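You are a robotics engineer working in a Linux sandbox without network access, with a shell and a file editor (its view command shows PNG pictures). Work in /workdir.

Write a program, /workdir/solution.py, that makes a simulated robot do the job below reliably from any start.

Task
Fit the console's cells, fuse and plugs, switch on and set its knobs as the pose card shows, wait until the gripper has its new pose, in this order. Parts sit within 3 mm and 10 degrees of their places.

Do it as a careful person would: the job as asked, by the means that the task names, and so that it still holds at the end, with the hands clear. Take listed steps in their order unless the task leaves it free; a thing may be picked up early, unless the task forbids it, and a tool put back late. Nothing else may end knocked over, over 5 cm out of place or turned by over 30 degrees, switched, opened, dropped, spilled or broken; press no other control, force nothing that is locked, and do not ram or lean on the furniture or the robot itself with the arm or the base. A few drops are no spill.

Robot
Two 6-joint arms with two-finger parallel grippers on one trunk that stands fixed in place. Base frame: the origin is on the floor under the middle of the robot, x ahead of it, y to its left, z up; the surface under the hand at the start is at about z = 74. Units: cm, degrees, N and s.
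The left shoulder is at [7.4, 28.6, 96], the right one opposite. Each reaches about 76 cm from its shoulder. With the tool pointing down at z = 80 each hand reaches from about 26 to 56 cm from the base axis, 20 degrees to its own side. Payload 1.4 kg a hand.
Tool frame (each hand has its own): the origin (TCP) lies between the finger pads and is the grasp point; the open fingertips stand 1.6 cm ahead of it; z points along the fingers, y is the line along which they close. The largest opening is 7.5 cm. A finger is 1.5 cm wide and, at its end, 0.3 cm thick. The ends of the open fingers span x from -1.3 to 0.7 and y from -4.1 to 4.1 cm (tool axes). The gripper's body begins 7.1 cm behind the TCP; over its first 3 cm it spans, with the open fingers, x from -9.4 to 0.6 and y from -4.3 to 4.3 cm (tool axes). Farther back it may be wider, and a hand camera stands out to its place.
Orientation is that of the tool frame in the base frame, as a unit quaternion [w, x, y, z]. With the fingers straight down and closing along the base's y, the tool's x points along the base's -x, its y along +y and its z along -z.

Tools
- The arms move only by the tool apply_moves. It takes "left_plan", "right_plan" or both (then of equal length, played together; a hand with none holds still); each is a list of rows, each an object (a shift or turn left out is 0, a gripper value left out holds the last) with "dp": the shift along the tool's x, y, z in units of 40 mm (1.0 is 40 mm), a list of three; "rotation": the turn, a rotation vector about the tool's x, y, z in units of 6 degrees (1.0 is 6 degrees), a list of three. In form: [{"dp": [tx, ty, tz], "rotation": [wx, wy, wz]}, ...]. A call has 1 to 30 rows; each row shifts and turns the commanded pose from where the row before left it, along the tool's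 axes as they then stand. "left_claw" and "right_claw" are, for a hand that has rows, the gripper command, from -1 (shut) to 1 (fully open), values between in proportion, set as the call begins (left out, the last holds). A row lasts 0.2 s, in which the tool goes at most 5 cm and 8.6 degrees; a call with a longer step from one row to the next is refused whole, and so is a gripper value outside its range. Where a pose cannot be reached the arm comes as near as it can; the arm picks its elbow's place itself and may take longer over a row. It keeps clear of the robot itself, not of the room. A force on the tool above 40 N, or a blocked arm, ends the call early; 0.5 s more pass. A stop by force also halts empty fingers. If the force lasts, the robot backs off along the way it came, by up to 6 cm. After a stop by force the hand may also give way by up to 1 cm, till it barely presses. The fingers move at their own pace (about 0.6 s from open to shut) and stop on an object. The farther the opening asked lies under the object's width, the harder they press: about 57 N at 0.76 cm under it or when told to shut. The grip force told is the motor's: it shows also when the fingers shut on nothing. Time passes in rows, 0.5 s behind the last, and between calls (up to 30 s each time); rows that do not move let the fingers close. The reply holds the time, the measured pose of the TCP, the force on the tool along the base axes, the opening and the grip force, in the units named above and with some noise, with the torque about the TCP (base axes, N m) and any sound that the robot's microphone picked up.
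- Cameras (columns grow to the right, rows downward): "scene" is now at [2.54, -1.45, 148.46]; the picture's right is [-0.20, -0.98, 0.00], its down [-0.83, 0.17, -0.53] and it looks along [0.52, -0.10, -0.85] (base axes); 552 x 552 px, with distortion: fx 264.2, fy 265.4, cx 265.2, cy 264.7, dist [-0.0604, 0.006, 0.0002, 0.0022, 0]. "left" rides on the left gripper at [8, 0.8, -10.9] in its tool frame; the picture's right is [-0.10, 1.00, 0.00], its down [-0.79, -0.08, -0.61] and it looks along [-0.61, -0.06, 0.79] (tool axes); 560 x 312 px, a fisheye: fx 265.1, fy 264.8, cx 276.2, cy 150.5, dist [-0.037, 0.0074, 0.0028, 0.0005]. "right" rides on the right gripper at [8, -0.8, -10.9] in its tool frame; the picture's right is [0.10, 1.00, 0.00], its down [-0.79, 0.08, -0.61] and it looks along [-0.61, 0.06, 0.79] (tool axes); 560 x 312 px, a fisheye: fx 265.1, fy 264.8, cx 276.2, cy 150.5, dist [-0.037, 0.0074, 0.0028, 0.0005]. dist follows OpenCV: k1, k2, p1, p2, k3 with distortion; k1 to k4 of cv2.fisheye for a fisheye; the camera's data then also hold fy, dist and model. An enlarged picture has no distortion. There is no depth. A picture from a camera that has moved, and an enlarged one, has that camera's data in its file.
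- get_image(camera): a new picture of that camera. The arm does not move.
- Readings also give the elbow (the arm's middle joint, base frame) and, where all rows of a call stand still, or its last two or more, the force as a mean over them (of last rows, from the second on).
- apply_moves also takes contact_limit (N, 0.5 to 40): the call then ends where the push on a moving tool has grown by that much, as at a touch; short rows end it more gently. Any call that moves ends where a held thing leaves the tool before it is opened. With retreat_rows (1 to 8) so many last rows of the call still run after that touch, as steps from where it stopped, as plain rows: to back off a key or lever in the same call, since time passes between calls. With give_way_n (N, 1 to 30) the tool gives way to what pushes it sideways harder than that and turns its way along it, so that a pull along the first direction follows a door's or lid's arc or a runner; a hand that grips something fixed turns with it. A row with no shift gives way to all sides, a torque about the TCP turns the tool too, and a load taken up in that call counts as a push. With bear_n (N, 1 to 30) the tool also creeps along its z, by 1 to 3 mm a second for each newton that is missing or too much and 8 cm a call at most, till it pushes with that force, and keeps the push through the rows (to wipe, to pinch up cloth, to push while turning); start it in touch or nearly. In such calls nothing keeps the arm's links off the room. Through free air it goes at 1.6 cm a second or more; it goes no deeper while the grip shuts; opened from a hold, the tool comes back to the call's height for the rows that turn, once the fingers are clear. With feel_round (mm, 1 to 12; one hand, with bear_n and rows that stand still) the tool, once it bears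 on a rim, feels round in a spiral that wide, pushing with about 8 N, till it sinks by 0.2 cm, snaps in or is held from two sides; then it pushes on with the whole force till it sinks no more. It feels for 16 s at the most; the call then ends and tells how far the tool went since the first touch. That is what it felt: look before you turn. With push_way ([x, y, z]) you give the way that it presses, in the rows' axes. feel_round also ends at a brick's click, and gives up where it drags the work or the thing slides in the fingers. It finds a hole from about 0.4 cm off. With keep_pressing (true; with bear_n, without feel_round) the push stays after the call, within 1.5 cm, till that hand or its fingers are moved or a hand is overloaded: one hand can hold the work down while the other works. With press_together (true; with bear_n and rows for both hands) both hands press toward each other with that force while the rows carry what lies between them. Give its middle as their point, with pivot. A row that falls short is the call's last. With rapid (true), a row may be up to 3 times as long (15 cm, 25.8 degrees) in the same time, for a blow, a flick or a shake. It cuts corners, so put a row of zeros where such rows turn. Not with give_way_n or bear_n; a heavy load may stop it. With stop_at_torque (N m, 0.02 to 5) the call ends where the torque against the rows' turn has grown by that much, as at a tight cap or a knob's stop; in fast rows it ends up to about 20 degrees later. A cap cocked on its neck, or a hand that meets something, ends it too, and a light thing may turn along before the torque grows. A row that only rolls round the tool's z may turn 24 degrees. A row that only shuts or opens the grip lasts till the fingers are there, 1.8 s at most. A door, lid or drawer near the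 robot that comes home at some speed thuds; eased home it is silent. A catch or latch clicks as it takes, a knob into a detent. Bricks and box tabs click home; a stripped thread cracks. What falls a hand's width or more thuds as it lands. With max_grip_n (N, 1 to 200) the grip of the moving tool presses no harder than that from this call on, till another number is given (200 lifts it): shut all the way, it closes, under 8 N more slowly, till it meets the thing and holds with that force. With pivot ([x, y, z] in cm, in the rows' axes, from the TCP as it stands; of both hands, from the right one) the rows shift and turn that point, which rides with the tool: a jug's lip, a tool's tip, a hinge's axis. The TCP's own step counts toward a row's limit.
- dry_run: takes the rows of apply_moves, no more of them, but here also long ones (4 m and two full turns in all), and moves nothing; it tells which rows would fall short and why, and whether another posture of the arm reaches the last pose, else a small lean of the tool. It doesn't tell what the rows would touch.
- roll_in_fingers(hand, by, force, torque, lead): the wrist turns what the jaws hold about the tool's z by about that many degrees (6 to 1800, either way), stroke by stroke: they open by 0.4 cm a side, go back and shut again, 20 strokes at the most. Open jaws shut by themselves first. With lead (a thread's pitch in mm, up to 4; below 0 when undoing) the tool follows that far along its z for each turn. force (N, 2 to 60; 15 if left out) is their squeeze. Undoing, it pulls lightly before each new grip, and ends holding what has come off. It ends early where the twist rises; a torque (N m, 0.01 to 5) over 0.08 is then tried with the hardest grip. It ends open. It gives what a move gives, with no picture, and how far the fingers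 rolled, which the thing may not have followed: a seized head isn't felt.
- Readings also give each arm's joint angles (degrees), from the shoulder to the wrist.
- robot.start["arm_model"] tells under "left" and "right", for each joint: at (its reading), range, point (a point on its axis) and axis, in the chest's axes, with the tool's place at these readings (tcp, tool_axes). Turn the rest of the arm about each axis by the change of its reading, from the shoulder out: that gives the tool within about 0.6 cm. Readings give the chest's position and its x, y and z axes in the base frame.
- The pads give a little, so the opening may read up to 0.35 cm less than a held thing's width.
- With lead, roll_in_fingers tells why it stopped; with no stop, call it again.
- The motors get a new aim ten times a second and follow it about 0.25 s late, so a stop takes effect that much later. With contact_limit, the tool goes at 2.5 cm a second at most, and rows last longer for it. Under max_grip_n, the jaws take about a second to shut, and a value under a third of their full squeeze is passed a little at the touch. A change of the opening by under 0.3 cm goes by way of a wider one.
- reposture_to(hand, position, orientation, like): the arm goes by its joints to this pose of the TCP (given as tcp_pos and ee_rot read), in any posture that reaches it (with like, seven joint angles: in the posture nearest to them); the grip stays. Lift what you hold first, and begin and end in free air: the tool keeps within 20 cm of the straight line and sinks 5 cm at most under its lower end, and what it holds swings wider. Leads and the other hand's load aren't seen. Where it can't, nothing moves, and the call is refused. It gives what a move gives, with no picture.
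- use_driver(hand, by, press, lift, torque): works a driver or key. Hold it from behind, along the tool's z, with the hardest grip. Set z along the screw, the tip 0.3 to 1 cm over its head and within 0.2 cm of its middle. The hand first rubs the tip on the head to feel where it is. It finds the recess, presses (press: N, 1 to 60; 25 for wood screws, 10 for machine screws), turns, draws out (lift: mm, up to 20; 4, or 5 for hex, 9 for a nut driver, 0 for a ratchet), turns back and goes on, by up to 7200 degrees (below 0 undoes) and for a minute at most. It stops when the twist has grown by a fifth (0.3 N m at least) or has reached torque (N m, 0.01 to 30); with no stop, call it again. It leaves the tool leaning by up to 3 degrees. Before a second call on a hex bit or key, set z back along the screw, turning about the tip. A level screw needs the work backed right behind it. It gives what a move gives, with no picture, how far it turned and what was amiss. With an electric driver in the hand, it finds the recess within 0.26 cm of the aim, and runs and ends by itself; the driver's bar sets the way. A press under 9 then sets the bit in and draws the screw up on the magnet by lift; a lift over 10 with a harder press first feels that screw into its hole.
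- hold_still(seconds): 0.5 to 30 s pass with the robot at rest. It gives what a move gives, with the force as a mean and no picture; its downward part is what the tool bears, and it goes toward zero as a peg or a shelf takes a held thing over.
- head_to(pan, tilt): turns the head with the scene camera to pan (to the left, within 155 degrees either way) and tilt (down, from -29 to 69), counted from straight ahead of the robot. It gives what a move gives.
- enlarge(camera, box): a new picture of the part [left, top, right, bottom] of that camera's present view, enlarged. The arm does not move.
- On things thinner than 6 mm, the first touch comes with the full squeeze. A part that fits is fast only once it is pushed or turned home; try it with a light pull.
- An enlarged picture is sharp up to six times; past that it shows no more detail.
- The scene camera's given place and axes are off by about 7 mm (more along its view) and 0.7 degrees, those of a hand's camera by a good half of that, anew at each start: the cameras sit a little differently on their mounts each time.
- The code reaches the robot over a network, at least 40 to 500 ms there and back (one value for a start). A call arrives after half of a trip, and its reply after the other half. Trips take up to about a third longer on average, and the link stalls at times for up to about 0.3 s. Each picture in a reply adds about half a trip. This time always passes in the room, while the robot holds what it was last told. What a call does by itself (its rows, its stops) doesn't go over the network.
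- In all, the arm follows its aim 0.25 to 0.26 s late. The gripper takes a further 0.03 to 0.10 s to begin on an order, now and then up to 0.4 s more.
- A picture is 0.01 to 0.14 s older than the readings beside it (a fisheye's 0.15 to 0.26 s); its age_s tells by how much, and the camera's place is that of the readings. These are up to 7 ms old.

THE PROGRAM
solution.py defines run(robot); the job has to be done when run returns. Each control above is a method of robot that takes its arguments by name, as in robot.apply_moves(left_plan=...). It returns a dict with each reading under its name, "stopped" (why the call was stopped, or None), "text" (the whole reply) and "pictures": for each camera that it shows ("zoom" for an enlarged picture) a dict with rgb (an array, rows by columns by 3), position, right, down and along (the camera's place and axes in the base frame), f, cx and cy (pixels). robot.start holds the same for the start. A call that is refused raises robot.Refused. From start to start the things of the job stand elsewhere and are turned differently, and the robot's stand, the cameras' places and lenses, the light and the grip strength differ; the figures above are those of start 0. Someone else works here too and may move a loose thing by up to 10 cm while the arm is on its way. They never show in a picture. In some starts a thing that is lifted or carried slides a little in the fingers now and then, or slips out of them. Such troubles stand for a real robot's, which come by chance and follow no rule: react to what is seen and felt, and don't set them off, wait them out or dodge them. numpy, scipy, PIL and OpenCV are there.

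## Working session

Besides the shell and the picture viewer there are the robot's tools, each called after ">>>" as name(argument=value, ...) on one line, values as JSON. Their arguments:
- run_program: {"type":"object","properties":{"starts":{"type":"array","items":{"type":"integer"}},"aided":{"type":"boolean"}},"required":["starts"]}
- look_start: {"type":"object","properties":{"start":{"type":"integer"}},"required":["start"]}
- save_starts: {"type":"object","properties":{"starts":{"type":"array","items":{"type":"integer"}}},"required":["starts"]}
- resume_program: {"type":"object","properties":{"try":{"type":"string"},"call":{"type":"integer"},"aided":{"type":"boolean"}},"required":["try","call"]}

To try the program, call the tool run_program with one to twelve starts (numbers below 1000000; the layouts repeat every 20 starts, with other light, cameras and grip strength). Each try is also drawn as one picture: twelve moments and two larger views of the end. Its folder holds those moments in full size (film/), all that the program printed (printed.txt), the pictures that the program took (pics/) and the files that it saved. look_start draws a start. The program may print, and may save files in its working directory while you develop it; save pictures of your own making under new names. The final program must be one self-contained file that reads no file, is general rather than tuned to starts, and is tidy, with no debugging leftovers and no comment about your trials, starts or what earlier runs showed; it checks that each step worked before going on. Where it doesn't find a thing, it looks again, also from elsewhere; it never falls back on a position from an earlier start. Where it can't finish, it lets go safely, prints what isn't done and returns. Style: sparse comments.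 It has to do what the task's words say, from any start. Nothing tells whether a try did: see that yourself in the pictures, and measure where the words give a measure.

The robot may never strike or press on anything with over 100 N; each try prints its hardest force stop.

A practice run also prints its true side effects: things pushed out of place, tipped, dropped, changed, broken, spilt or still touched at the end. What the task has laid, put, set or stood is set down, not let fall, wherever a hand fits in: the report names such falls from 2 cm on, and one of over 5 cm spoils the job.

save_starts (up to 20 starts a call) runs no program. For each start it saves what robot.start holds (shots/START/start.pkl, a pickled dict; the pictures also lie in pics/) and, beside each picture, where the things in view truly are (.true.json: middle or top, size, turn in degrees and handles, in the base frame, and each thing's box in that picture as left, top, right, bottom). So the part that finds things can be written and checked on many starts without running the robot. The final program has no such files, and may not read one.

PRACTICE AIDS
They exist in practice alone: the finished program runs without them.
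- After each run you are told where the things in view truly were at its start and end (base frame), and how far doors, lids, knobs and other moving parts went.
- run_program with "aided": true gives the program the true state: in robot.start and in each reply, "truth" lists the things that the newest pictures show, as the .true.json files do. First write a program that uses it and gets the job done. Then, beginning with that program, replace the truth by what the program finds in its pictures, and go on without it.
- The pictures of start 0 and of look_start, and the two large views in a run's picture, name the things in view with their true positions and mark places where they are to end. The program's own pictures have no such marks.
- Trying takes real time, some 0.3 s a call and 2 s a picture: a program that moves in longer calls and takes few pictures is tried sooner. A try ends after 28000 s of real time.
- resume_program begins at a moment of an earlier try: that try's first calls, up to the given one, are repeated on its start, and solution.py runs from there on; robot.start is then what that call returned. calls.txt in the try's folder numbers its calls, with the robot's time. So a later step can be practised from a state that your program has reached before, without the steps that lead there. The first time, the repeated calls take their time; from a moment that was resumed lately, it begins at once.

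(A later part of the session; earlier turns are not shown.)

```bash
cd /workdir && cat src/c_parts.py src/d_hand.py
```

```text
# ---------------------------------------------------------------- loose parts

def tint(colour):
    """A measure of how much pixels are of one colour, however pale."""
    way = np.cos(np.radians(HUE[colour] - np.array([0, 120, 240]))) / 1.5 ** .5

    def member(rgb):
        grey = rgb.mean(-1, keepdims=True)
        chroma = (rgb - grey) / (grey + .05)
        along = chroma @ way
        return ramp(along - 1.5 * norm(chroma - along[..., None] * way, axis=-1), .03, .3)
    return member


def rounded(centre, size, r):
    return np.concatenate([block(centre, np.array(size) - 2 * r * np.array(cut))
                           for cut in ((0, 1, 1), (1, 0, 1), (1, 1, 0), (.42, .42, .42))])


def crosses(eye, points, corners):
    """Which lines from eye to points pass through the upright box round corners."""
    ends = (np.array([corners.min(0) - .1, corners.max(0) + .1])[:, None] - eye) / (points - eye + 1e-9)
    return np.maximum(ends.min(0).max(1), 0) < np.minimum(ends.max(0).min(1), 1)


class Part:
    """A loose part at the pose T. Over its seat it meets the rim at the height entry, and is in line below sunk."""

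    def __init__(self, name, colour, T):
        self.name, self.T, self.member = name, T, tint(colour)

    def recheck(self, view, T, cov, others=()):
        """The pose T in the camera's frame, or one near it that fits clearly better; and the share of edges that fit."""
        def matches(T):
            points, normals, seen, tried = self.edges(view, T, 3, others)
            return (np.abs(((seen - view.project(T, points)) * normals).sum(1)) < 2).sum(), max(tried, 1)

        other = self.fit(view, T, cov, .8, others).T
        (old, tried), (new, retried) = matches(T), matches(other)
        log('    recheck', self.name, old, tried, new, retried, gap(np.eye(4), inv(T) @ other) * (1, 1, 1, 57, 57, 57))  # DBG
        return (other, new / retried) if new > 1.25 * old + 3 and new > .55 * retried else (T, old / tried)

    def fit(self, view, T, cov, reach=.5, others=()):
        """Its outline in a view, near the pose T in the camera's frame."""
        first = max(4, int(reach * view.f / T[2, 3]))
        return Fit(view, lambda *args: self.edges(*args, others), T, np.eye(4), cov, (first, first // 2, 3, 2))

    def edges(self, view, T, reach, others=()):
        found = []
        for points, normals, member, keep in self.lines(view, T):
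            for other in others:
                if other is not self and norm(other.T[:3, 3] - self.T[:3, 3]) < 10:
                    between = inv(other.T) @ self.T
                    keep = keep & ~crosses((between @ inv(T))[:3, 3], apply(between, points), other.shape)
            found.append(locate(view, T, reach, points, normals, member, keep))
        return joined(found)

    def lines(self, view, T):
        return [(*contour(view, T, self.shape), self.member, True)]


class Cell(Part):
    """Origin in its middle, x toward its orange end."""
    shape = rod(-2.49, 2.36, .695)
    solids = [shape]
    thickness, rest, band, entry, sunk = 1.4, -2.3, .85, 1.15, .8

    def __init__(self, T):
        super().__init__('cell', 'orange', T)

    def grips(self, lean):
        return [grip_pose((0, 0, -.35), azimuth, lean) for azimuth in (180, 0) if lean < 25]

    def lines(self, view, T):
        """The outline of the wrapper and the rims of its orange band; the end faces are mirrors."""
        points, normals = contour(view, T, self.shape)
        x, eye = points[:, 0], inv(T)[:3, 3]
        lines = [(points, normals, self.member, (x > self.band + .1) & (x < 2.3)), (points, normals, darkness, x < self.band - .1)]
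        a = np.arctan2(eye[2], eye[1]) + np.linspace(-.9, .9, int(np.clip(.6 * view.f / norm(eye), 5, 20)))
        for end, way in ((self.band, -1), (2.36, 1)):
            rim = np.c_[end + 0 * a, .695 * np.cos(a), .695 * np.sin(a)]
            at = view.project(T, rim)
            across = np.gradient(at, axis=0)[:, ::-1] * (1, -1)
            across *= np.sign(((view.project(T, rim + (way * .1, 0, 0)) - at) * across).sum(1))[:, None]
            lines.append((rim, across / (norm(across, axis=1, keepdims=True) + 1e-9), self.member, True))
        return lines


class Plug(Part):
    """Origin at the tip of its nose, z up its body, y toward its lead."""
    shape = rounded((0, 0, 1.785), (1.585, 1.19, 2.01), .09)
    solids = [shape, block((0, 0, .4), (1.2, .7, .8)), block((0, 1.1, 2), (.6, 1, .6))]
    thickness, rest, entry, sunk = 1.2, -3.3, .8, .68

    def __init__(self, colour, T):
        super().__init__(colour + ' plug', colour, T)

    def grips(self, lean):
        """The fingertips end just above the boot of the lead."""
        return [grip_pose((0, 0, 1.99), azimuth, lean) @ shift(x=-.1, z=-.44) for azimuth in (180, 0)]


class Fuse(Part):
    """Origin at the tips of its blades, x along it."""
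    shape = rounded((0, 0, 1.225), (1.9, .46, 1.34), .05)
    solids = [shape, block((0, 0, .3), (1.4, .1, .6))]
    thickness, rest, entry, sunk = 1.9, -3.35, .6, .65

    def __init__(self, T):
        super().__init__('fuse', 'amber', T)

    def grips(self, lean):
        return [grip_pose((0, 0, 1.2), azimuth, lean) @ shift(x=-.1) for azimuth in (90, 270)]


class TableMap:
    """The table round the console from above, at one height."""
    STEP, HALF = .2, (36, 24)

    def __init__(self, view, z):
        rgb, seen = view.from_above(view.T @ shift(z=z), self.HALF, self.STEP)
        self.z, self.layers = z, {c: m * seen for c, m in classes(rgb).items()}

    def place(self, pixel, angle=0):
        return shift(*(np.array(pixel) * self.STEP - self.HALF), self.z) @ turn('z', angle)

    def blobs(self, colour, least, most):
        """The middles of patches of a colour whose area lies between least and most (cm2)."""
        mask = cv2.morphologyEx((self.layers[colour] > .5).astype('u1'), cv2.MORPH_OPEN, np.ones((3, 3), 'u1'))
        _, _, stats, middles = cv2.connectedComponentsWithStats(mask)
        return [self.place(m) for m, area in zip(middles[1:], stats[1:, 4] * self.STEP ** 2) if least < area < most]

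    def cells(self):
        """Poses at which an orange end and a dark body lie in a row, best first."""
        size, best, angles = 41, 0, 0
        for angle in range(0, 360, 10):
            def patch(x0, x1, width):
                image = np.zeros((size, size), 'f4')
                fill(image, apply(turn('z', angle), block(((x0 + x1) / 2, 0, 0), (x1 - x0, width, 0)))[:, :2] / self.STEP + size // 2, 1)
                return image

            def share(layer, kernel):
                return cv2.filter2D(layer.astype('f4'), -1, kernel / kernel.sum())

            orange, dark = self.layers['orange'], self.layers['dark']
            around = share(np.maximum(orange, dark), patch(-3.3, 3.3, 2.8) - patch(-2.8, 2.8, 1.8))
            score = np.minimum(share(orange, patch(1, 2.3, 1)), share(dark, patch(-2.3, .6, 1)) + .2) - around / 2
            angles, best = np.where(score > best, angle, angles), np.maximum(score, best)
        found = []
        while best.max() > .4:
            pixel = cv2.minMaxLoc(best)[3]
            found.append(self.place(pixel, angles[pixel[::-1]]))
            cv2.circle(best, pixel, 10, 0, -1)
        return found


def on_console(T, margin=1):
    return (np.abs(T[:2, 3]) < np.add(PLATE, margin)).all()


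LYING = np.diag([.4, .4, .05, .002, .01, .2]) ** 2


def find_parts(view):
    """The loose parts that a view of the table shows beside the console, each with how well its outline fits."""
    guesses = [Cell(T) for T in TableMap(view, Cell.rest).cells()]
    table = TableMap(view, Plug.rest + 1.8)
    guesses += [Plug(c, T @ shift(z=-1.8)) for c in COLOURS for T in table.blobs(c, 1.5, 6)]
    guesses += [Fuse(T @ shift(z=-1.2)) for T in TableMap(view, Fuse.rest + 1.2).blobs('amber', .8, 3.5)]
    found = []
    for part in guesses:
        if on_console(part.T) or any(isinstance(p, Cell) and norm(gap(p.T, part.T)[:2]) < 2.6 for p, _ in found):
            continue
        turns = (0,) if isinstance(part, Cell) else (0, -45, 45, 90)
        fit = max((part.fit(view, view.T @ part.T @ turn('z', a), LYING) for a in turns), key=lambda f: f.share)
        part.T = inv(view.T) @ fit.T
        if not isinstance(part, Cell) and part.T[0, 0] < 0:
            part.T = part.T @ turn('z', 180)
        if fit.share > .6:
            found.append((part, fit.share))
    return found


# ---------------------------------------------------------------- dials

def pointer(view, colour, place):
    """The dial value that a disc's pointer shows, or None. place() takes points of the unit disc to pixels."""
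    angles, radii = np.meshgrid(np.radians(np.arange(360)), np.linspace(.35, .8, 10), indexing='ij')
    pixels = place(np.dstack([radii * np.cos(angles), radii * np.sin(angles)]))
    rgb, seen = view.sample(pixels), view.shows(pixels)
    if seen.mean() < .6 or np.median(tint(colour)(rgb[seen])) < .5:
        return None
    ground = np.median(rgb[seen], 0)
    odd = ((ground - rgb).sum(2) if colour == 'yellow' else rgb.min(2) - ground.min()) * seen
    odd = gaussian_filter1d(np.median(odd, 1), 4, mode='wrap')
    peak = odd.argmax()
    others = odd[np.abs(wrap(np.arange(360) - peak)) > 35]
    return (wrap(90 - peak) + DIAL_ZERO - 90) / DIAL_STEP if odd[peak] > max(.06, 2 * others.max()) else None


def disc_rows(view, least):
    """Rows of four like discs in the knobs' colours, the largest first. Each disc is its middle and its spread."""
    layers, discs = classes(view.rgb), {}
    for colour in COLOURS:
        discs[colour] = []
        for border in cv2.findContours((layers[colour] > .5).astype('u1'), cv2.RETR_EXTERNAL, cv2.CHAIN_APPROX_NONE)[0]:
            m = cv2.moments(cv2.convexHull(border))
            if m['m00'] > least and cv2.contourArea(border) > .6 * m['m00']:
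                discs[colour].append((np.array([m['m10'], m['m01']]) / m['m00'],
                                      np.array([[m['mu20'], m['mu11']], [m['mu11'], m['mu02']]]) / m['m00']))
    rows = []
    for row in product(*discs.values()):
        steps = np.diff([middle for middle, _ in row], axis=0)
        sizes = [np.linalg.det(s) ** .25 * 4 for _, s in row]
        pitch = norm(steps.mean(0))
        if np.abs(steps - steps.mean(0)).max() < .2 * pitch and .3 * pitch < min(sizes) and max(sizes) < 1.5 * min(sizes):
            rows.append((pitch, row))
    return [row for _, row in sorted(rows, key=lambda r: -r[0])]


def read_discs(view, row):
    """The values of a row of printed dials; each is made round again, with the row as its level."""
    level, values = row[-1][0] - row[0][0], {}
    for colour, (middle, scatter) in zip(COLOURS, row):
        shape = 2 * np.linalg.cholesky(scatter)
        x, y = np.linalg.solve(shape, level)
        axes = shape @ np.array([[x, y], [y, -x]]) / np.hypot(x, y)
        values[colour] = pointer(view, colour, lambda p: p @ axes.T + middle)
    return values


# ---------------------------------------------------------------- arms

class Chain:
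    """The kinematics of one arm, in the base frame."""

    def __init__(self, model, chest):
        self.joints = np.flatnonzero(norm(model['axis'], axis=1) > .5)
        axes = np.array(model['axis'])[self.joints]
        self.axes = axes / norm(axes, axis=1, keepdims=True)
        self.points = np.array(model['point'])[self.joints] + chest
        self.zero = np.radians(model['at'])[self.joints]
        self.low, self.high = np.radians(model['range'])[self.joints].T + np.radians([[3], [-3]])
        self.low[2] = np.radians(20)
        self.tool = frame(Rotation.from_matrix(np.transpose(model['tool_axes'])).as_matrix(), model['tcp'] + chest)

    def forward(self, q):
        """The tool's pose and Jacobian."""
        T, axes, points = np.eye(4), [], []
        for axis, point, R in zip(self.axes, self.points, rot(self.axes * (q - self.zero)[:, None])):
            axes.append(T[:3, :3] @ axis)
            points.append(apply(T, point))
            T = T @ frame(R, point - R @ point)
        T = T @ self.tool
        return T, np.c_[np.cross(axes, T[:3, 3] - points), axes].T

    def solve(self, T, q, stiff=20):
        """The joint angles nearest to pose T, and by how much they miss it (a radian counts as stiff cm)."""
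        weight = np.repeat([1, stiff], 3)
        results = []
        for q in [q] + [np.radians([20, 50, 60, 60, 90, wrist]) for wrist in (-90, 90)]:
            for _ in range(30):
                at, J = self.forward(q)
                miss, J = gap(at, T) * weight, J * weight[:, None]
                if norm(miss) < 1e-3:
                    return q, 0
                pull = J.T @ miss
                J = J * ~((q <= self.low) & (pull < 0) | (q >= self.high) & (pull > 0))
                step = np.linalg.solve(J.T @ J + .05 * np.eye(6), J.T @ miss)
                q = np.clip(q + step * min(1, .4 / (np.abs(step).max() + 1e-9)), self.low, self.high)
            results.append((q, norm(miss)))
        return min(results, key=lambda r: round(r[1], 1))


def grip_pose(tip, azimuth, lean=0):
    """The tool's pose with its fingertips at tip, its camera looking toward azimuth, and leaning that way."""
    return shift(*tip) @ turn('z', azimuth) @ turn('y', 180 - lean) @ shift(z=-TIP)


class Hand:
    """One arm. A Kalman filter learns from its camera how far the true pose lies from the reading."""

    VIEW = [156, 0, 396, 240]
    FRICTION = np.radians([.24, .76, .52, .36, .28, .36])
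    PLAY = np.radians([.12, 0, 0, 0, .04, .08])
    LEAST = np.radians([.04, 1.2, .1, .1, .35, .5])
    STIFFNESS = np.array([8000, 8000, 8000, 1000, 1000, 1000])

    def __init__(self, robot, side, landmarks):
        self.robot, self.side, self.landmarks = robot, side, landmarks
        self.chain = Chain(robot.start['arm_model'][side], np.array(robot.start['chest position']))
        self.console = np.eye(4)
        self.q, self.play = self.chain.zero, np.zeros(6)
        self.state, self.cov = np.zeros(33), np.eye(33)
        self.read(robot.start)
        self.command = self.reading
        camera = robot.start['pictures'][side]
        self.mount = inv(View(camera).told) @ self.reading
        self.part, self.held, self.heard = None, np.eye(4), ''
        self.state[12:18] = self.PLAY / np.radians(.12)

    def read(self, reply):
        w, *xyz = reply[self.side + '_ee_rot']
        self.reading = frame(Rotation.from_quat([*xyz, w]).as_matrix(), reply[self.side + '_tcp_pos'])
        self.width = reply[self.side + '_grip_width']
        self.force, self.reply = self.console[:3, :3].T @ reply.get(self.side + '_mean force', reply[self.side + '_force']), reply
        q = np.radians(reply[self.side + '_joint angles'])[self.chain.joints]
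        self.play = np.clip(self.play + (q - self.q) / np.radians(.2), -1, 1)
        kept = self.memory(q)
        self.state, self.cov = kept * self.state, np.outer(kept, kept) * self.cov + np.diag(1 - kept ** 2)
        self.q = q

    def memory(self, q):
        """The last six states are local: they fade as the arm moves."""
        return np.r_[np.ones(27), np.full(6, np.exp(-norm(q - self.q) / .5))]

    def causes(self, q, play):
        """The tool's error per unit of each state: joint offsets, sag, gear play, stand, tool, local rest."""
        T, J = self.chain.forward(q)
        back = T[:3, :3].T
        per_degree = np.r_[back @ J[:3], back @ J[3:]] * np.radians(1)
        return np.c_[per_degree * 2, per_degree * J[2] / 40, per_degree * play * .12, np.r_[back, 0 * back] * .7,
                     spread(.3, .5) ** .5, spread(.15, .3) ** .5]

    @property
    def pose(self):
        return inv(self.console) @ self.reading @ inv(twist(self.causes(self.q, self.play) @ self.state))

    def joints_for(self, pose, stiff=20):
        q = self.q
        for _ in range(2):
            error = self.causes(q, np.zeros(6)) @ (self.memory(q) * self.state)
            q, miss = self.chain.solve(self.console @ pose @ twist(error), q, stiff)
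        return q, miss

    def fingers(self, shape=FINGER):
        return [(shape + (0, self.width / 2, 0)) * (1, s, 1) for s in (1, -1)]

    def picture(self, box=VIEW):
        view = View(self.robot.enlarge(camera=self.side, box=box)['pictures']['zoom'])
        view.hidden = view.cover(self.mount, self.fingers() + [PALM], 4)
        return view

    def look(self):
        """A picture, used to correct the pose where it shows enough of the console."""
        view = self.picture()
        gripper = view.hidden
        if self.part:
            view.hidden = gripper | view.cover(self.mount @ self.held, self.part.solids, 8)
        causes = self.causes(self.q, self.play)
        error, cov = causes @ self.state, causes @ self.cov @ causes.T + spread(.02, .03)
        fit = track_console(view, self.mount, inv(self.reading) @ self.console, cov, error, self.landmarks)
        view.hidden, view.fit = gripper, fit
        if fit:
            gain = self.cov @ causes.T @ inv(cov)
            self.state = self.state + gain @ (fit.x - error)
            self.cov = self.cov - gain @ cov @ gain.T + gain @ fit.cov @ gain.T
        view.T = fit.T if fit else self.mount @ inv(self.pose)
        view.balance()
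        keep(self, view)  # DBG
        return view

    def inspect(self, view):
        """Follows the held part if it has slid in the fingers."""
        if self.width < self.part.thickness - .45:
            name, self.part = self.part.name, None
            raise Trouble('the %s has slipped out of the fingers' % name)
        view.hidden = view.cover(self.mount, [finger + (0, side * .2, 0) for finger, side in zip(self.fingers(), (1, -1))], 0)
        axes = np.kron(np.eye(2), self.held[:3, :3])
        cov = axes.T @ np.diag([.3, .1, .3, .04, .15, .02]) ** 2 @ axes
        self.held = inv(self.mount) @ self.part.recheck(view, self.mount @ self.held, cov)[0]

    def send(self, poses, opening=None, **options):
        """Plays commanded poses (base frame, as read); tells why it was stopped, or None."""
        if opening is not None:
            options[self.side + '_claw'] = float(np.clip(opening / 3.75 - 1, -1, 1))
        for first in range(0, len(poses), 30):
            rows, last = [], self.command
            for pose in poses[first:first + 30]:
                step, last = inv(last) @ pose, pose
                rows.append({'dp': (step[:3, 3] / 4).tolist(), 'rotation': (np.degrees(rotvec(step)) / 6).tolist()})
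            self.read(self.robot.apply_moves(**{self.side + '_plan': rows}, **options))
            self.heard += ''.join(line for line in self.reply['text'].splitlines() if line.startswith('heard'))
            self.command = self.reading if self.reply['stopped'] else last
            if self.reply['stopped']:
                return self.reply['stopped']

    def joints(self, T):
        return self.chain.solve(T, self.q)[0]

    def drive(self, goals, pace=2.5, rest=0, **options):
        """Commands joint angles in turn, at pace cm a row."""
        q, path = self.joints(self.command), []
        for goal in goals:
            distance = norm(self.chain.forward(goal)[0][:3, 3] - self.chain.forward(q)[0][:3, 3])
            count = 1 + int(max(distance / pace, np.degrees(np.abs(goal - q).max()) / 4, np.degrees(norm(goal - q)) / 5))
            path += [self.chain.forward(q + (goal - q) * k / count)[0] for k in range(1, count + 1)]
            q = goal
        return self.send(path + path[-1:] * rest, **options)

    def reckon(self, way):
        """In free air the joints trail the command by their friction; any more shows that the command lies elsewhere."""
        if norm(self.force) < 4.5 and not self.reply['stopped']:
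            aim = self.joints(self.command)
            lag = aim - self.joints(self.reading)
            odd = lag - np.where(way, way * self.FRICTION, np.clip(lag, -1.5 * self.FRICTION, 1.5 * self.FRICTION))
            self.command = self.chain.forward(aim - odd + .6 * np.clip(odd, -self.FRICTION, self.FRICTION))[0]
            log('    odd', np.degrees(odd)) if np.abs(odd).max() > .015 else 0  # DBG

    def go(self, *poses, **options):
        """Goes through poses by the joints, aiming past the last by what friction holds back."""
        goals = [self.joints_for(p, 3)[0] for p in poses]
        last = goals[-1] - ([self.q] + goals)[-2]
        goals[-1] = goals[-1] + np.clip(last, -self.FRICTION, self.FRICTION)
        stopped = self.drive(goals, **options)
        self.reckon(0 * last)
        return stopped

    def reaches(self, *poses):
        """Whether it reaches the poses, with a margin."""
        shoulder = apply(inv(self.console), self.chain.points[0])
        for T in poses:
            out = (T[:3, 3] - shoulder) * (1, 1, 0)
            if norm(out) > 72 or self.joints_for(shift(*out * .5 / norm(out)) @ T)[1] > .05:
                return False
        return True

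    def travel(self, pose, **options):
        """Goes to a pose over everything that stands on the console, with a look before it comes down."""
        def lifted(T):
            return shift(z=max(0, (7 if self.part else 5.5) - apply(T, (0, 0, TIP))[2])) @ T

        stopped = self.go(lifted(self.pose), lifted(pose), **options)
        view = self.look()
        if stopped or norm(gap(pose, lifted(pose))) > 0 and self.go(pose):
            raise Trouble('the %s arm was stopped on its way' % self.side)
        return view

    def rise(self, height):
        self.go(shift(z=height / 2) @ self.pose, shift(z=height) @ self.pose)

    def park(self):
        raised = frame(self.reading[:3, :3], (*self.reading[:2, 3], max(90, self.reading[2, 3])))
        aside = frame(np.diag([-1, 1, -1]), (27, 31, 98) if self.side == 'left' else (31, -42, 98))
        self.drive([self.chain.solve(T, self.q, 3)[0] for T in (raised, aside)])

    def grip(self, opening, **options):
        self.send([self.command] * 2, opening, **options)

    def miss(self, target):
        return gap(self.pose @ self.held, target)

    def jacobian(self, q):
        J = self.chain.forward(q)[1]
        J[:3] += np.cross(J[3:].T, self.reading[:3, :3] @ self.held[:3, 3]).T
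        return np.kron(np.eye(2), self.console[:3, :3].T) @ J

    def nudge(self, step):
        """A small step of the frame held. Joints with little to do stay stuck; the others are led past their friction."""
        q = self.joints(self.reading)
        weight = 1 / np.r_[.05, .05, .08, np.radians([.8, .8, 1])]
        J, free = self.jacobian(q) * weight[:, None], np.ones(6, bool)
        change = np.linalg.lstsq(J, step * weight, rcond=None)[0]
        for joint in (1, 4, 5, 0, 2, 3):
            if abs(change[joint]) < self.LEAST[joint]:
                free[joint] = False
                change = np.linalg.lstsq(J * free, step * weight, rcond=None)[0]
        way = np.sign(change) * free
        lead = change + way * self.FRICTION + np.abs(way) * (way - self.play) * self.PLAY
        lead = np.where(free, lead, (self.joints(self.command) - q) * .3)
        self.drive([q + lead], .4)
        log('    nudge', np.degrees(change * free), 'err', np.degrees(self.joints(self.reading) - q - change), 'F', self.force)  # DBG
        self.reckon(way)

    def press(self, force):
        """Pushes straight down at the frame held, by asking of each soft joint its share of the force."""
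        q = self.joints(self.reading)
        bend = -force * self.jacobian(q)[2] / self.STIFFNESS
        self.drive([q + bend + .5 * np.clip(bend, -self.FRICTION, self.FRICTION)], 1, rest=2)

    def guide(self, target, within, watch=lambda view: None):
        """Lowers the frame held to target by sight, staying above it till it is in line. watch() may give a new target."""
        for count in range(16):
            view = self.look()
            update = watch(view)
            target = target if update is None else update
            miss = self.miss(target)
            log('  guide', miss[:3], np.degrees(miss[3:]), view.fit and (view.fit.hits, round(view.fit.share, 2)))  # DBG
            slack = 1 + count / 12
            if norm(miss[:2]) < within * slack and abs(miss[2]) < within * slack and np.degrees(norm(miss[3:])) < 2 * slack:
                return view
            if norm(self.force) > 8:
                break
            miss[2] += max(-.4 * miss[2] * (miss[2] < -.7), min(norm(miss[:2]) - .25, 1.5), 0)
            self.nudge(miss)
        raise Trouble('the %s hand does not come to its place' % self.side)

    def calibrate(self):
        """Finds where the camera sits from how it sees the open fingertips."""
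        self.grip(7.5)
        view = self.picture()
        view.hidden[:] = 0

        def find(view, T, reach):
            outlines = [contour(view, T, tip) for tip in self.fingers(FINGERTIP)]
            return joined(locate(view, T, reach, points, normals, darkness, points[:, 2] > .1) for points, normals in outlines)

        fit = Fit(view, find, self.mount, np.eye(4), spread(.3, .3), (30, 12, 6, 3, 2))
        log('calibrate', fit.x[:3], np.degrees(fit.x[3:]), fit.share)  # DBG
        if fit.share > .75:
            self.mount = fit.T
        return fit.share > .75
```

```bash
cd /workdir && cat src/e_job.py; cat dev/build.sh dev/tail.py dev/full.py dev/dbg.py
```

```text
# ---------------------------------------------------------------- the job

class Job:
    GLANCES = (0, 55), (-25, 50), (25, 50), (0, 40)

    def __init__(self, robot):
        self.robot, self.loose = robot, []
        self.hands = Hand(robot, 'left', self.loose), Hand(robot, 'right', self.loose)
        self.hand = self.head = self.seen = self.card = None

    def use(self, hand):
        if self.hand not in (None, hand):
            self.hand.park()
        self.hand = hand
        return hand

    def glance(self, pan, tilt):
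        self.robot.head_to(pan=pan, tilt=tilt)
        self.head = View(self.robot.get_image(camera='scene')['pictures']['scene'])

    def enlarge(self, pixels):
        size = int(np.clip(np.ptp(pixels, axis=0).max(), 90, self.head.size.min()))
        corner = np.clip((pixels.min(0) + pixels.max(0) - size) / 2, 0, self.head.size - size).astype(int)
        return View(self.robot.enlarge(camera='scene', box=[*corner.tolist(), *(corner + size).tolist()])['pictures']['zoom'])

    def zoom(self, points, T=np.eye(4)):
        """An enlarged picture of the scene camera round points of the frame T (base frame, as that camera tells it)."""
        view = self.enlarge(self.head.project(inv(self.head.told) @ T, points))
        view.T = inv(view.told) @ T
        return view

    def find_console(self):
        for pan, tilt in self.GLANCES:
            self.glance(pan, tilt)
            for T in search_console(self.head, 78)[:3]:
                view = self.zoom(block((0, 0, 0), (32, 18, 0)), T)
                fit = track_console(view, view.T, np.eye(4), spread(2, 3))
                if fit and fit.hits > 120:
                    self.seen = view.told @ fit.T
                    for hand in self.hands:
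                        hand.console = shift(*self.seen[:3, 3]) @ turn('z', heading(self.seen[:, 0]))
                    return
        raise Trouble('the console was not found')

    def read_card(self):
        """The card's dials are the largest row of four coloured discs in sight."""
        for pan, tilt in self.GLANCES:
            self.glance(pan, tilt)
            for row in disc_rows(self.head, 60)[:1]:
                middles = np.array([middle for middle, _ in row])
                view = self.enlarge(middles.mean(0) + 1.6 * (middles - middles.mean(0)))
                keep(None, view)  # DBG
                for row in disc_rows(view, 900)[:1]:
                    values = read_discs(view, row)
                    log('card', values)  # DBG
                    if all(v is not None and abs(v - round(v)) < .3 for v in values.values()):
                        self.card = {colour: round(v) for colour, v in values.items()}
                        return
        raise Trouble('the pose card was not read')

    def survey(self, wide=False):
        self.use(None)
        view = self.zoom(block((2, 0, MAT_Z), (70, 44, 0) if wide else (50, 24, 0)), self.seen)
        view.balance()
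        keep(None, view)  # DBG
        found = find_parts(view)
        for part, share in found: log(part.name, part.T[:3, 3], round(heading(part.T[:, 0]), 1), round(share, 2))  # DBG
        self.loose[:] = [part for part, _ in sorted(found, key=lambda f: -f[1])]

    def calibrate(self):
        for hand, x in zip(self.hands, (-8, 8)):
            self.use(hand).travel(grip_pose((x, -13, 8), 90), opening=7.5)
            for place in ((x, -16, 2), (x / 2, -15, 4), (x, -12, 4), (x, -16, 6)):
                hand.go(grip_pose(place, 90))
                hand.look()
                if hand.calibrate():
                    break
            else:
                raise Trouble('the %s camera does not show its fingertips' % hand.side)

    # ------------------------------------------------------------ fitting parts

    def plan(self, part, start, end):
        """A hand and the most upright grip that bring a part from one pose to another."""
        for lean in range(0, 46, 3):
            for hand, grip in product(self.hands[::-1], part.grips(lean)):
                if hand.reaches(end @ grip, start @ grip, shift(z=3) @ end @ grip):
                    return hand, grip

    def take(self, hand, part, grip):
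        def watch(view):
            T, share = part.recheck(view, view.T @ part.T, np.diag([.4, .4, .15, .01, .01, .2]) ** 2, self.loose)
            if share < .4:
                raise Trouble('the %s is not where it was' % part.name)
            part.T = inv(view.T) @ T
            return part.T

        TAG[0] = 'take'; log('== take', part.name, hand.side, 'lean', round(np.degrees(np.arccos(-grip[2, 2]))))  # DBG
        self.use(hand).held = inv(grip)
        hand.travel(shift(z=2.5) @ part.T @ grip, opening=part.thickness + 1.3)
        hand.guide(part.T, .15, watch)
        hand.grip(0)
        if abs(hand.width + .1 - part.thickness) > .25:
            raise Trouble('the %s was not gripped' % part.name)
        TAG[0] = 'grasp'  # DBG
        hand.look()
        off = gap(np.eye(4), inv(hand.pose) @ part.T @ grip @ shift(z=TIP))
        hand.part, hand.held = part, twist(off * (1, 0, 1, 0, 1, 0)) @ shift(z=-TIP) @ inv(grip)
        log('held off', off * (1, 1, 1, 57, 57, 57) - (0, 0, TIP, 0, 0, 0), 'width', hand.width)  # DBG
        self.loose.remove(part)
        hand.rise(4)
        TAG[0] = 'lifted'  # DBG
        hand.inspect(hand.look())

    def lower(self, target, entry):
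        """Brings the held part over target, then down on it with no more than a light touch."""
        hand = self.hand
        TAG[0] = 'over'  # DBG
        hand.travel(shift(z=entry + 2) @ target @ inv(hand.held))
        hand.guide(shift(z=entry + .4) @ target, .13, lambda view: hand.inspect(view))
        TAG[0] = 'down'  # DBG
        for height in (entry - .1, entry - .5, entry - .8):
            hand.nudge(hand.miss(shift(z=max(height, -.1)) @ target))
            hand.look()
            log('  down', hand.miss(target) * (1, 1, 1, 57, 57, 57), hand.force)  # DBG
            if hand.force[2] > 2.5 or hand.miss(target)[2] > max(-.05, .25 - entry) - .05:
                break

    def release(self):
        hand = self.hand
        hand.press(0)
        hand.grip(hand.width + 1)
        hand.part = None
        hand.rise(3)

    def set_down(self, target, entry):
        part = self.hand.part
        self.lower(target, entry)
        self.hand.press(2)
        part.T = shift(*(self.hand.pose @ self.hand.held)[:2, 3], target[2, 3]) @ frame(target[:3, :3])
        self.release()
        self.loose.append(part)

    def insert(self, seat):
        """Presses the held part home, which it tells by a snap. Each new go aims a little otherwise."""
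        hand, part = self.hand, self.hand.part
        ahead = -hand.held[0, :3] * (1, 1, 0)
        for aside in (0, 0, .15, -.15, .25, -.25):
            hand.heard = ''
            self.lower(shift(*aside * ahead / norm(ahead)) @ seat, part.entry)
            TAG[0] = 'press'  # DBG
            for force in (6, 12, 18):
                miss = hand.miss(seat)
                if 'snap' in hand.heard or norm(miss[:2]) > .45 or force > 6 and -miss[2] > part.sunk:
                    break
                hand.press(force)
                hand.look()
                log('  press', force, hand.miss(seat) * (1, 1, 1, 57, 57, 57), hand.force)  # DBG
            if 'snap' in hand.heard:
                hand.press(12)
                self.release()
                return
            hand.press(0)
            hand.rise(2)
        raise Trouble('the %s does not go in' % part.name)

    def turn_round(self, cell, seat):
        """The wrist cannot turn a cell end for end, so it is laid down half way and taken anew."""
        for (x, y), angle in product(((10, -12.5), (4, -12.5), (16, -12), (-2, -12.5)), (90, -90)):
            rest = shift(x, y, MAT_Z + .7) @ turn('z', angle)
            if all(norm(gap(p.T, rest)[:2]) > 6 for p in self.loose if p is not cell) and self.plan(cell, rest, seat):
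                way = self.plan(cell, cell.T, rest)
                if way:
                    self.take(way[0], cell, way[1])
                    return self.set_down(rest, .3)

    def fit(self, name, seat):
        for attempt in range(6):
            try:
                parts = sorted((p for p in self.loose if p.name == name), key=lambda p: (p.T[0, 0] < .5, p.T[1, 3]))
                if not parts:
                    raise Trouble('no %s is in sight' % name)
                part = parts[0]
                way = self.plan(part, part.T, seat)
                if not way and isinstance(part, Cell):
                    self.turn_round(part, seat)
                    way = self.plan(part, part.T, seat)
                if not way:
                    raise Trouble('the %s cannot be reached' % name)
                self.take(way[0], part, way[1])
                self.insert(seat)
                TAG[0] = 'after'  # DBG
                view = self.hand.look()
                log('after', part.recheck(view, view.T @ seat, spread(.1, 2))[1])  # DBG
                return
            except Trouble as trouble:
                print('Trying again:', trouble)
                self.back_off()
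                self.survey(wide=attempt % 2)
        raise Trouble('the %s could not be fitted' % name)

    def back_off(self):
        """Puts back what the hand holds, and lifts the hand clear."""
        hand = self.hand
        if hand and hand.part:
            try:
                self.set_down(hand.part.T, .9)
            except Trouble:
                pass
        if hand:
            self.release()

    # ------------------------------------------------------------ controls

    def switch_on(self):
        spot = shift(SWITCH[0], SWITCH[1] + .8, .9)
        grip = grip_pose((0, 0, 0), 180) @ shift(x=-.1)
        hand = self.use(self.hands[1])
        hand.held, hand.heard = inv(grip), ''
        TAG[0] = 'switch'; log('== switch')  # DBG
        hand.travel(shift(z=2.5) @ spot @ grip, opening=0)
        hand.guide(shift(z=.5) @ spot, .15)
        for height in (.1, -.2):
            hand.nudge(hand.miss(shift(z=height) @ spot))
            hand.look()
            log('  down', hand.miss(spot), hand.force)  # DBG
        for force in (3, 6):
            hand.press(force)
            hand.look()
            log('  press', hand.miss(spot), hand.force)  # DBG
        hand.press(0)
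        hand.rise(3)
        hand.grip(4)
        hand.look()

    def dial(self, view, colour):
        top = view.T @ shift(*KNOBS[colour], KNOB_TOP)
        return pointer(view, colour, lambda p: view.project(top, KNOB_RADIUS * np.dstack([p, 0 * p[..., 0]])))

    def stroke(self, knob, angle):
        """A hand, a grip and as large a share of a clockwise turn by angle as it can make from there."""
        for share, lean, hand in product((1, 2, 3), range(0, 36, 5), self.hands[::-1]):
            facing = heading(knob[:3, 3] - apply(inv(hand.console), hand.chain.points[0]))
            grips = [grip_pose((0, 0, 0), facing + k * angle / share, lean) @ shift(x=-.1) for k in (.5, 0, -.5)]
            if (lean == 0 or abs(angle) / share < 75) and hand.reaches(*[knob @ grip for grip in grips]):
                return hand, grips[0], angle / share
        raise Trouble('a knob cannot be reached')

    def set_knob(self, colour):
        knob, goal = shift(*KNOBS[colour], KNOB_TOP - 1), self.card[colour]
        TAG[0] = 'knob ' + colour  # DBG
        hand, grip, _ = self.stroke(knob, 0)
        value = self.dial(self.use(hand).travel(shift(z=4.5) @ knob @ grip, opening=4), colour)
        for _ in range(8):
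            log('== knob', colour, value)  # DBG
            if value is None:
                hand.go(shift(-1, -1, 3) @ knob @ grip)
            elif abs(value - goal) < .15:
                return
            else:
                hand, grip, angle = self.stroke(knob, (goal - value) * DIAL_STEP)
                log('  stroke', hand.side, angle, 'lean', round(np.degrees(np.arccos(-grip[2, 2]))))  # DBG
                self.turn_knob(self.use(hand), knob, grip, angle)
            value = self.dial(hand.look(), colour)
        raise Trouble('the %s knob could not be set' % colour)

    def turn_knob(self, hand, knob, grip, angle):
        hand.held = inv(grip)
        hand.travel(shift(z=2.5) @ knob @ grip, opening=4)
        hand.guide(knob, .2)
        hand.grip(0, max_grip_n=25)
        start = hand.pose
        hand.go(*[knob @ turn('z', -a) @ inv(knob) @ start for a in np.linspace(0, angle, 2 + int(abs(angle) / 8))[1:]])
        view = hand.look()
        log('  turned', hand.width, hand.force, hand.miss(knob) * (1, 1, 1, 57, 57, 57), [self.dial(view, c) for c in COLOURS])  # DBG
        hand.press(0)
        hand.grip(4, max_grip_n=200)
        hand.rise(2.5)

    def wait(self):
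        """Waits till nothing in sight has moved for some time."""
        self.use(None)
        before, calm = None, 0
        for _ in range(30):
            self.robot.hold_still(seconds=3)
            view = self.zoom(block((-10, 5, 0), (70, 40, 20)), self.seen)
            keep(None, view)  # DBG
            now = cv2.GaussianBlur(view.rgb.mean(2), (0, 0), 1.5)
            log('wait', before is not None and (np.abs(now - before) > .1).sum())  # DBG
            calm = calm + 1 if before is not None and (np.abs(now - before) > .1).sum() < 5 else 0
            if calm == 3:
                return
            before = now
        raise Trouble('the trainer arm does not come to rest')

    def prepare(self):
        for hand in self.hands:
            hand.park()
        self.read_card()
        self.find_console()
        self.survey()
        self.calibrate()

    def steps(self):
        return ([('looking round', self.prepare)]
                + [('cell %d' % (i + 1), partial(self.fit, 'cell', shift(*bay, .85))) for i, bay in enumerate(BAYS)]
                + [('fuse', partial(self.fit, 'fuse', shift(*HOLDER, .1)))]
                + [(c + ' plug', partial(self.fit, c + ' plug', shift(*SOCKETS[c], .1))) for c in COLOURS]
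                + [('switch', self.switch_on)]
                + [(c + ' knob', partial(self.set_knob, c)) for c in COLOURS]
                + [('waiting for the new pose', self.wait)])


def run(robot):
    job = Job(robot)
    steps = job.steps()
    try:
        while steps:
            steps[0][1]()
            steps.pop(0)
        print('Done.')
    except (Trouble, robot.Refused) as trouble:
        print('Stopped: %s. Not done: %s.' % (trouble, ', '.join(name for name, _ in steps)))
        job.back_off()
        job.use(None)
#!/bin/sh
# no argument: the final program; else a debug build with dev/$1.py appended
cd /workdir
if [ -n "$1" ]; then cat src/[a-y]_*.py dev/tail.py dev/$1.py > solution.py; else cat src/[a-y]_*.py | grep -v '# DBG$' > solution.py; fi
python3 -m py_compile solution.py


# ======== debug tail
import pickle
np.set_printoptions(precision=2,suppress=True,linewidth=170)
LOG=[]
class Spy:
    def __init__(s,robot): s._r=robot;s.start=robot.start;s.Refused=robot.Refused;s.n=0;s.t=0;s.pics=[]
    def __getattr__(s,name):
        f=getattr(s._r,name)
        def call(**kw):
            r=f(**kw);s.n+=1;s.t=r.get('time',s.t)
            if name=='enlarge': s.pics.append(r['pictures']['zoom'])
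            else:
                odd=[l for l in r['text'].split('\n') if not l.startswith(('time','left','right','chest','head','stops so'))]
                if odd or r['stopped']: print('   >> call',s.n,name,r['stopped'] or '',odd)
            return r
        return call
def dump(name='log.pkl'): pickle.dump(LOG,open(name,'wb'))
def log(*a): print(*a)
TAG=['']
def keep(hand,view):
    LOG.append(dict(tag=TAG[0],n=SPY[0].n,pic=SPY[0].pics.pop(),T=view.T,side=hand and hand.side,mount=hand and hand.mount,width=hand and hand.width,pose=hand and hand.pose,reading=hand and hand.reading,command=hand and hand.command,held=hand and hand.held,part=hand and hand.part and hand.part.name,loose=hand and [(p.name,p.T) for p in hand.landmarks]))
SPY=[None]
def spied(main):
    def run(robot):
        SPY[0]=Spy(robot)
        try: main(SPY[0])
        finally: dump()
    return run
run=spied(run)
import sys,glob,json,pickle,time
sys.path.insert(0,'/workdir/dev')
exec(''.join(open(f).read() for f in sorted(glob.glob('/workdir/src/[a-y]_*.py'))))
np.set_printoptions(precision=2,suppress=True,linewidth=170)
TK=frame(np.c_[np.array([-1,-1,0])/2**.5,np.array([1,-1,0])/2**.5,[0,0,1]],[49.1,-6.0,78.3])
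def loadpic(run,n,kind='zoom'):
    f=glob.glob('/workdir/runs/%03d_*/pics/%03d_%s.png'%(run,n,kind))[0]
    p=json.load(open(f[:-3]+'json'));p['rgb']=cv2.imread(f)[...,::-1].copy();return p
def show(v,k=1,gam=.7):
    im=(255*np.clip(v.rgb*.9,0,1)**gam).astype('u1')[...,::-1]
    return cv2.resize(im,None,fx=k,fy=k,interpolation=cv2.INTER_CUBIC)
def hull(im,v,T,S,k=1,col=(255,255,0)):
    for P in S:
        if apply(T,P)[:,2].min()>1: cv2.polylines(im,[cv2.convexHull(np.round(((v.project(T,P)+.5)*k-.5)*8).astype('i4'))],True,col,1,cv2.LINE_AA,3)
def dots(im,v,T,find,k=1,reach=2):
    P,n,x,_=find(v,T,reach);r=((x-v.project(T,P))*n).sum(1)
    for p,e in zip(x,r): cv2.circle(im,tuple(int(a) for a in np.round((p+.5)*k-.5)),1,(0,255,0) if abs(e)<.8 else (255,0,255),-1)
def label(im,s): im=np.ascontiguousarray(im);cv2.putText(im,str(s),(3,14),0,.5,(255,0,255));return im
def sheet(ims,cols,path='/workdir/pics/m.png',scale=1):
    ims=[cv2.resize(np.ascontiguousarray(i),None,fx=scale,fy=scale,interpolation=cv2.INTER_AREA) for i in ims]
    h=max(i.shape[0] for i in ims);w=max(i.shape[1] for i in ims)
    M=np.zeros((h*((len(ims)+cols-1)//cols),w*min(cols,len(ims)),3),'u1')
    for k,i in enumerate(ims):M[k//cols*h:k//cols*h+i.shape[0],k%cols*w:k%cols*w+i.shape[1]]=i
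    cv2.imwrite(path,M)
def log(*a): print(*a)
def keep(*a): pass
def loadlog(n): return pickle.load(open(glob.glob('/workdir/runs/%03d_*/log.pkl'%n)[0],'rb'))
def mk(l):
    v=View(l['pic']);v.T=l['T']
    if l['side']: v.hidden=v.cover(l['mount'],[(FINGER+(0,l['width']/2,0))*(1,s,1) for s in(1,-1)]+[PALM],4)
    if v.T is not None: v.balance()
    return v
```

```bash
cd /workdir && grep -n "== switch" runs/016_start9/printed.txt; sed -n '/== switch/,$p' runs/016_start9/printed.txt | grep -v nudge | cut -c1-200; ls runs/016_start9
```

```text
400:== switch
== switch
  guide [ 0.01 -0.11 -2.02] [ 0.06 -0.33  0.14] (89, 0.89)
  guide [ 0.02 -0.08 -0.82] [ 0.14 -0.14  0.09] (89, 0.97)
  guide [-0.  -0.  -0.4] [ 0.1  -0.44  0.  ] (87, 0.99)
  guide [ 0.09 -0.03 -0.07] [-0.08 -0.95  0.01] (83, 1.0)
  down [ 0.03 -0.01 -0.21 -0.   -0.02  0.  ] [0.08 0.49 0.9 ]
  down [-0.01 -0.   -0.08  0.   -0.01 -0.  ] [ 2.32 -1.08  1.3 ]
  press [-0.01 -0.   -0.07  0.   -0.01 -0.  ] [-0.    0.39  3.03]
   >> call 438 apply_moves  ['heard: click']
  press [ 0.02 -0.13  0.28 -0.   -0.   -0.  ] [0.41 0.53 5.8 ]
== knob red 1.8888888888888888
  stroke left 55.49999999999999 lean 20
  guide [-0.25 -0.13 -2.7 ] [-0.25  0.13  0.39] (141, 0.93)
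  guide [-0.17 -0.38 -1.58] [-0.89 -0.05  0.41] (124, 0.91)
  guide [-0.2  -0.08 -0.95] [-0.33  0.12  0.35] (113, 0.9)
    odd [-0.16  0.    1.27 -0.77  0.    0.  ]
  guide [ 0.01 -0.24 -0.93] [-0.76 -0.1   0.15] (118, 0.91)
  guide [-0.05  0.07  0.03] [-0.25  0.08  0.13] (108, 0.97)
  turned 2.56 [-0.35  0.5   1.4 ] [ 0.02  0.12  0.12  0.49  0.18 55.6 ] [np.float64(3.925925925925926), np.float64(-0.037037037037037035), None, None]
== knob red 3.962962962962963
  stroke left 55.00000000000001 lean 20
  guide [ 0.07  0.14 -2.09] [ 0.44  0.23 -0.06] (136, 0.94)
  guide [ 0.07  0.09 -0.68] [ 0.21  0.17 -0.02] (117, 0.94)
  guide [ 0.08 -0.03 -0.22] [-0.09 -0.03  0.07] (109, 0.97)
  turned 2.5 [ 2.44 -3.77  0.7 ] [ 0.02  0.07  0.06  0.87  0.12 55.02] [np.float64(6.074074074074074), np.float64(-0.037037037037037035), None, None]
== knob red 6.074074074074074
    odd [ 0.    0.71 -0.89  0.76  0.    0.  ]
== knob yellow -0.1111111111111111
  stroke left 69.0 lean 15
  guide [ 0.12  0.12 -2.28] [ 0.3   0.08 -0.09] (170, 0.93)
  guide [ 0.11  0.14 -0.62] [ 0.36  0.06 -0.02] (156, 0.92)
    odd [ 0.15  0.   -1.29  1.08  0.    0.  ]
  guide [0.11 0.06 0.32] [ 0.06  0.   -0.  ] (137, 0.91)
    odd [ 0.09  0.    1.47 -1.19  0.    0.  ]
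  guide [ 0.1  -0.03 -0.39] [-0.05 -0.    0.02] (145, 0.92)
    odd [ 0.    0.   -0.94  0.9   0.    0.  ]
  guide [-0.   -0.01  0.3 ] [-0.05 -0.01  0.14] (138, 0.9)
  guide [-0.02  0.07 -0.03] [ 0.18 -0.    0.13] (139, 0.9)
  turned 2.56 [ 0.74 -4.18 -0.4 ] [ 0.01  0.03 -0.34  0.38 -0.37 69.08] [np.float64(6.074074074074074), np.float64(2.4074074074074074), None, np.float64(1.8518518518518519)]
    odd [ 0.    0.27 -1.81  0.86  0.    0.  ]
== knob yellow 2.4444444444444446
  stroke left 69.0 lean 15
    odd [ 0.   -1.67  4.55 -2.13  0.    0.  ]
  guide [ 0.15 -0.26 -2.9 ] [-0.44  0.08  0.04] (175, 0.92)
  guide [ 0.05  0.11 -1.46] [-0.51  0.04  0.09] (164, 0.92)
    odd [-0.01  0.9  -1.24  0.67  0.    0.  ]
  guide [-0.01 -0.01 -0.91] [-0.41  0.05  0.19] (155, 0.91)
    odd [ 0.    0.    1.09 -0.91  0.    0.  ]
  guide [-0.03 -0.   -0.59] [-0.29  0.19  0.24] (146, 0.91)
  guide [-0.03  0.05  0.25] [-0.21  0.1   0.19] (139, 0.91)
  turned 2.53 [ 0.54 -2.97 -0.6 ] [-0.01 -0.03  0.33 -0.03 -0.13 68.88] [np.float64(6.111111111111111), np.float64(5.111111111111111), None, None]
    odd [ 0.    0.   -1.59  1.11  0.    0.  ]
== knob yellow 5.111111111111111
== knob green 3.962962962962963
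  stroke right 54.5 lean 5
  guide [-0.06 -0.09 -2.14] [-0.41  0.13  0.14] (166, 0.85)
  guide [ 0.19 -0.13 -1.26] [-0.51 -0.66  0.14] (149, 0.88)
  guide [-0.08  0.03 -0.27] [-0.15 -0.34  0.13] (141, 1.0)
  guide [ 0.03  0.01 -0.25] [-0.17 -0.59  0.09] (140, 0.99)
  guide [ 0.04  0.01 -0.07] [-0.2  -0.68  0.1 ] (138, 1.0)
  turned 2.5 [-0.27  1.42  1.1 ] [-0.04  0.04  0.11 -0.46 -0.24 53.94] [None, None, np.float64(6.074074074074074), np.float64(1.9259259259259258)]
== knob green 6.0
  stroke right 54.0 lean 5
  guide [-0.15  0.07 -2.22] [0.09 0.29 0.12] (160, 0.86)
    odd [-0.1   0.   -0.92  0.71  0.    0.  ]
  guide [-0.08  0.04 -0.78] [-0.02 -0.2   0.19] (147, 0.98)
  guide [ 0.19 -0.01 -0.64] [-0.1  -0.86  0.22] (144, 0.97)
  guide [-0.16  0.07  0.11] [-0.02 -0.34  0.22] (139, 1.0)
  turned 2.56 [-5.44  0.12  2.  ] [-0.08  0.09  0.12 -0.4  -0.33 53.92] [None, None, np.float64(8.074074074074074), np.float64(1.9259259259259258)]
== knob green 8.037037037037036
== knob blue 2.0
  stroke right 135.0 lean 0
  guide [ 0.11 -0.07 -2.9 ] [-0.07 -0.37  0.14] (146, 1.0)
  guide [ 0.   -0.04 -1.23] [-0.07 -0.16  0.11] (123, 1.0)
  guide [-0.01  0.01 -0.66] [-0.13 -0.51  0.06] (118, 0.99)
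  guide [ 0.05  0.03 -0.01] [-0.22 -1.21  0.01] (110, 0.98)
  turned 2.59 [0.71 0.56 1.7 ] [  0.02  -0.1    0.07  -1.61  -0.97 134.15] [None, None, np.float64(8.074074074074074), np.float64(7.148148148148148)]
== knob blue 7.074074074074074
wait False
wait 0
wait 0
wait 0
Done.
calls.txt
film
film.png
log.pkl
pics
printed.txt
solution.py
```

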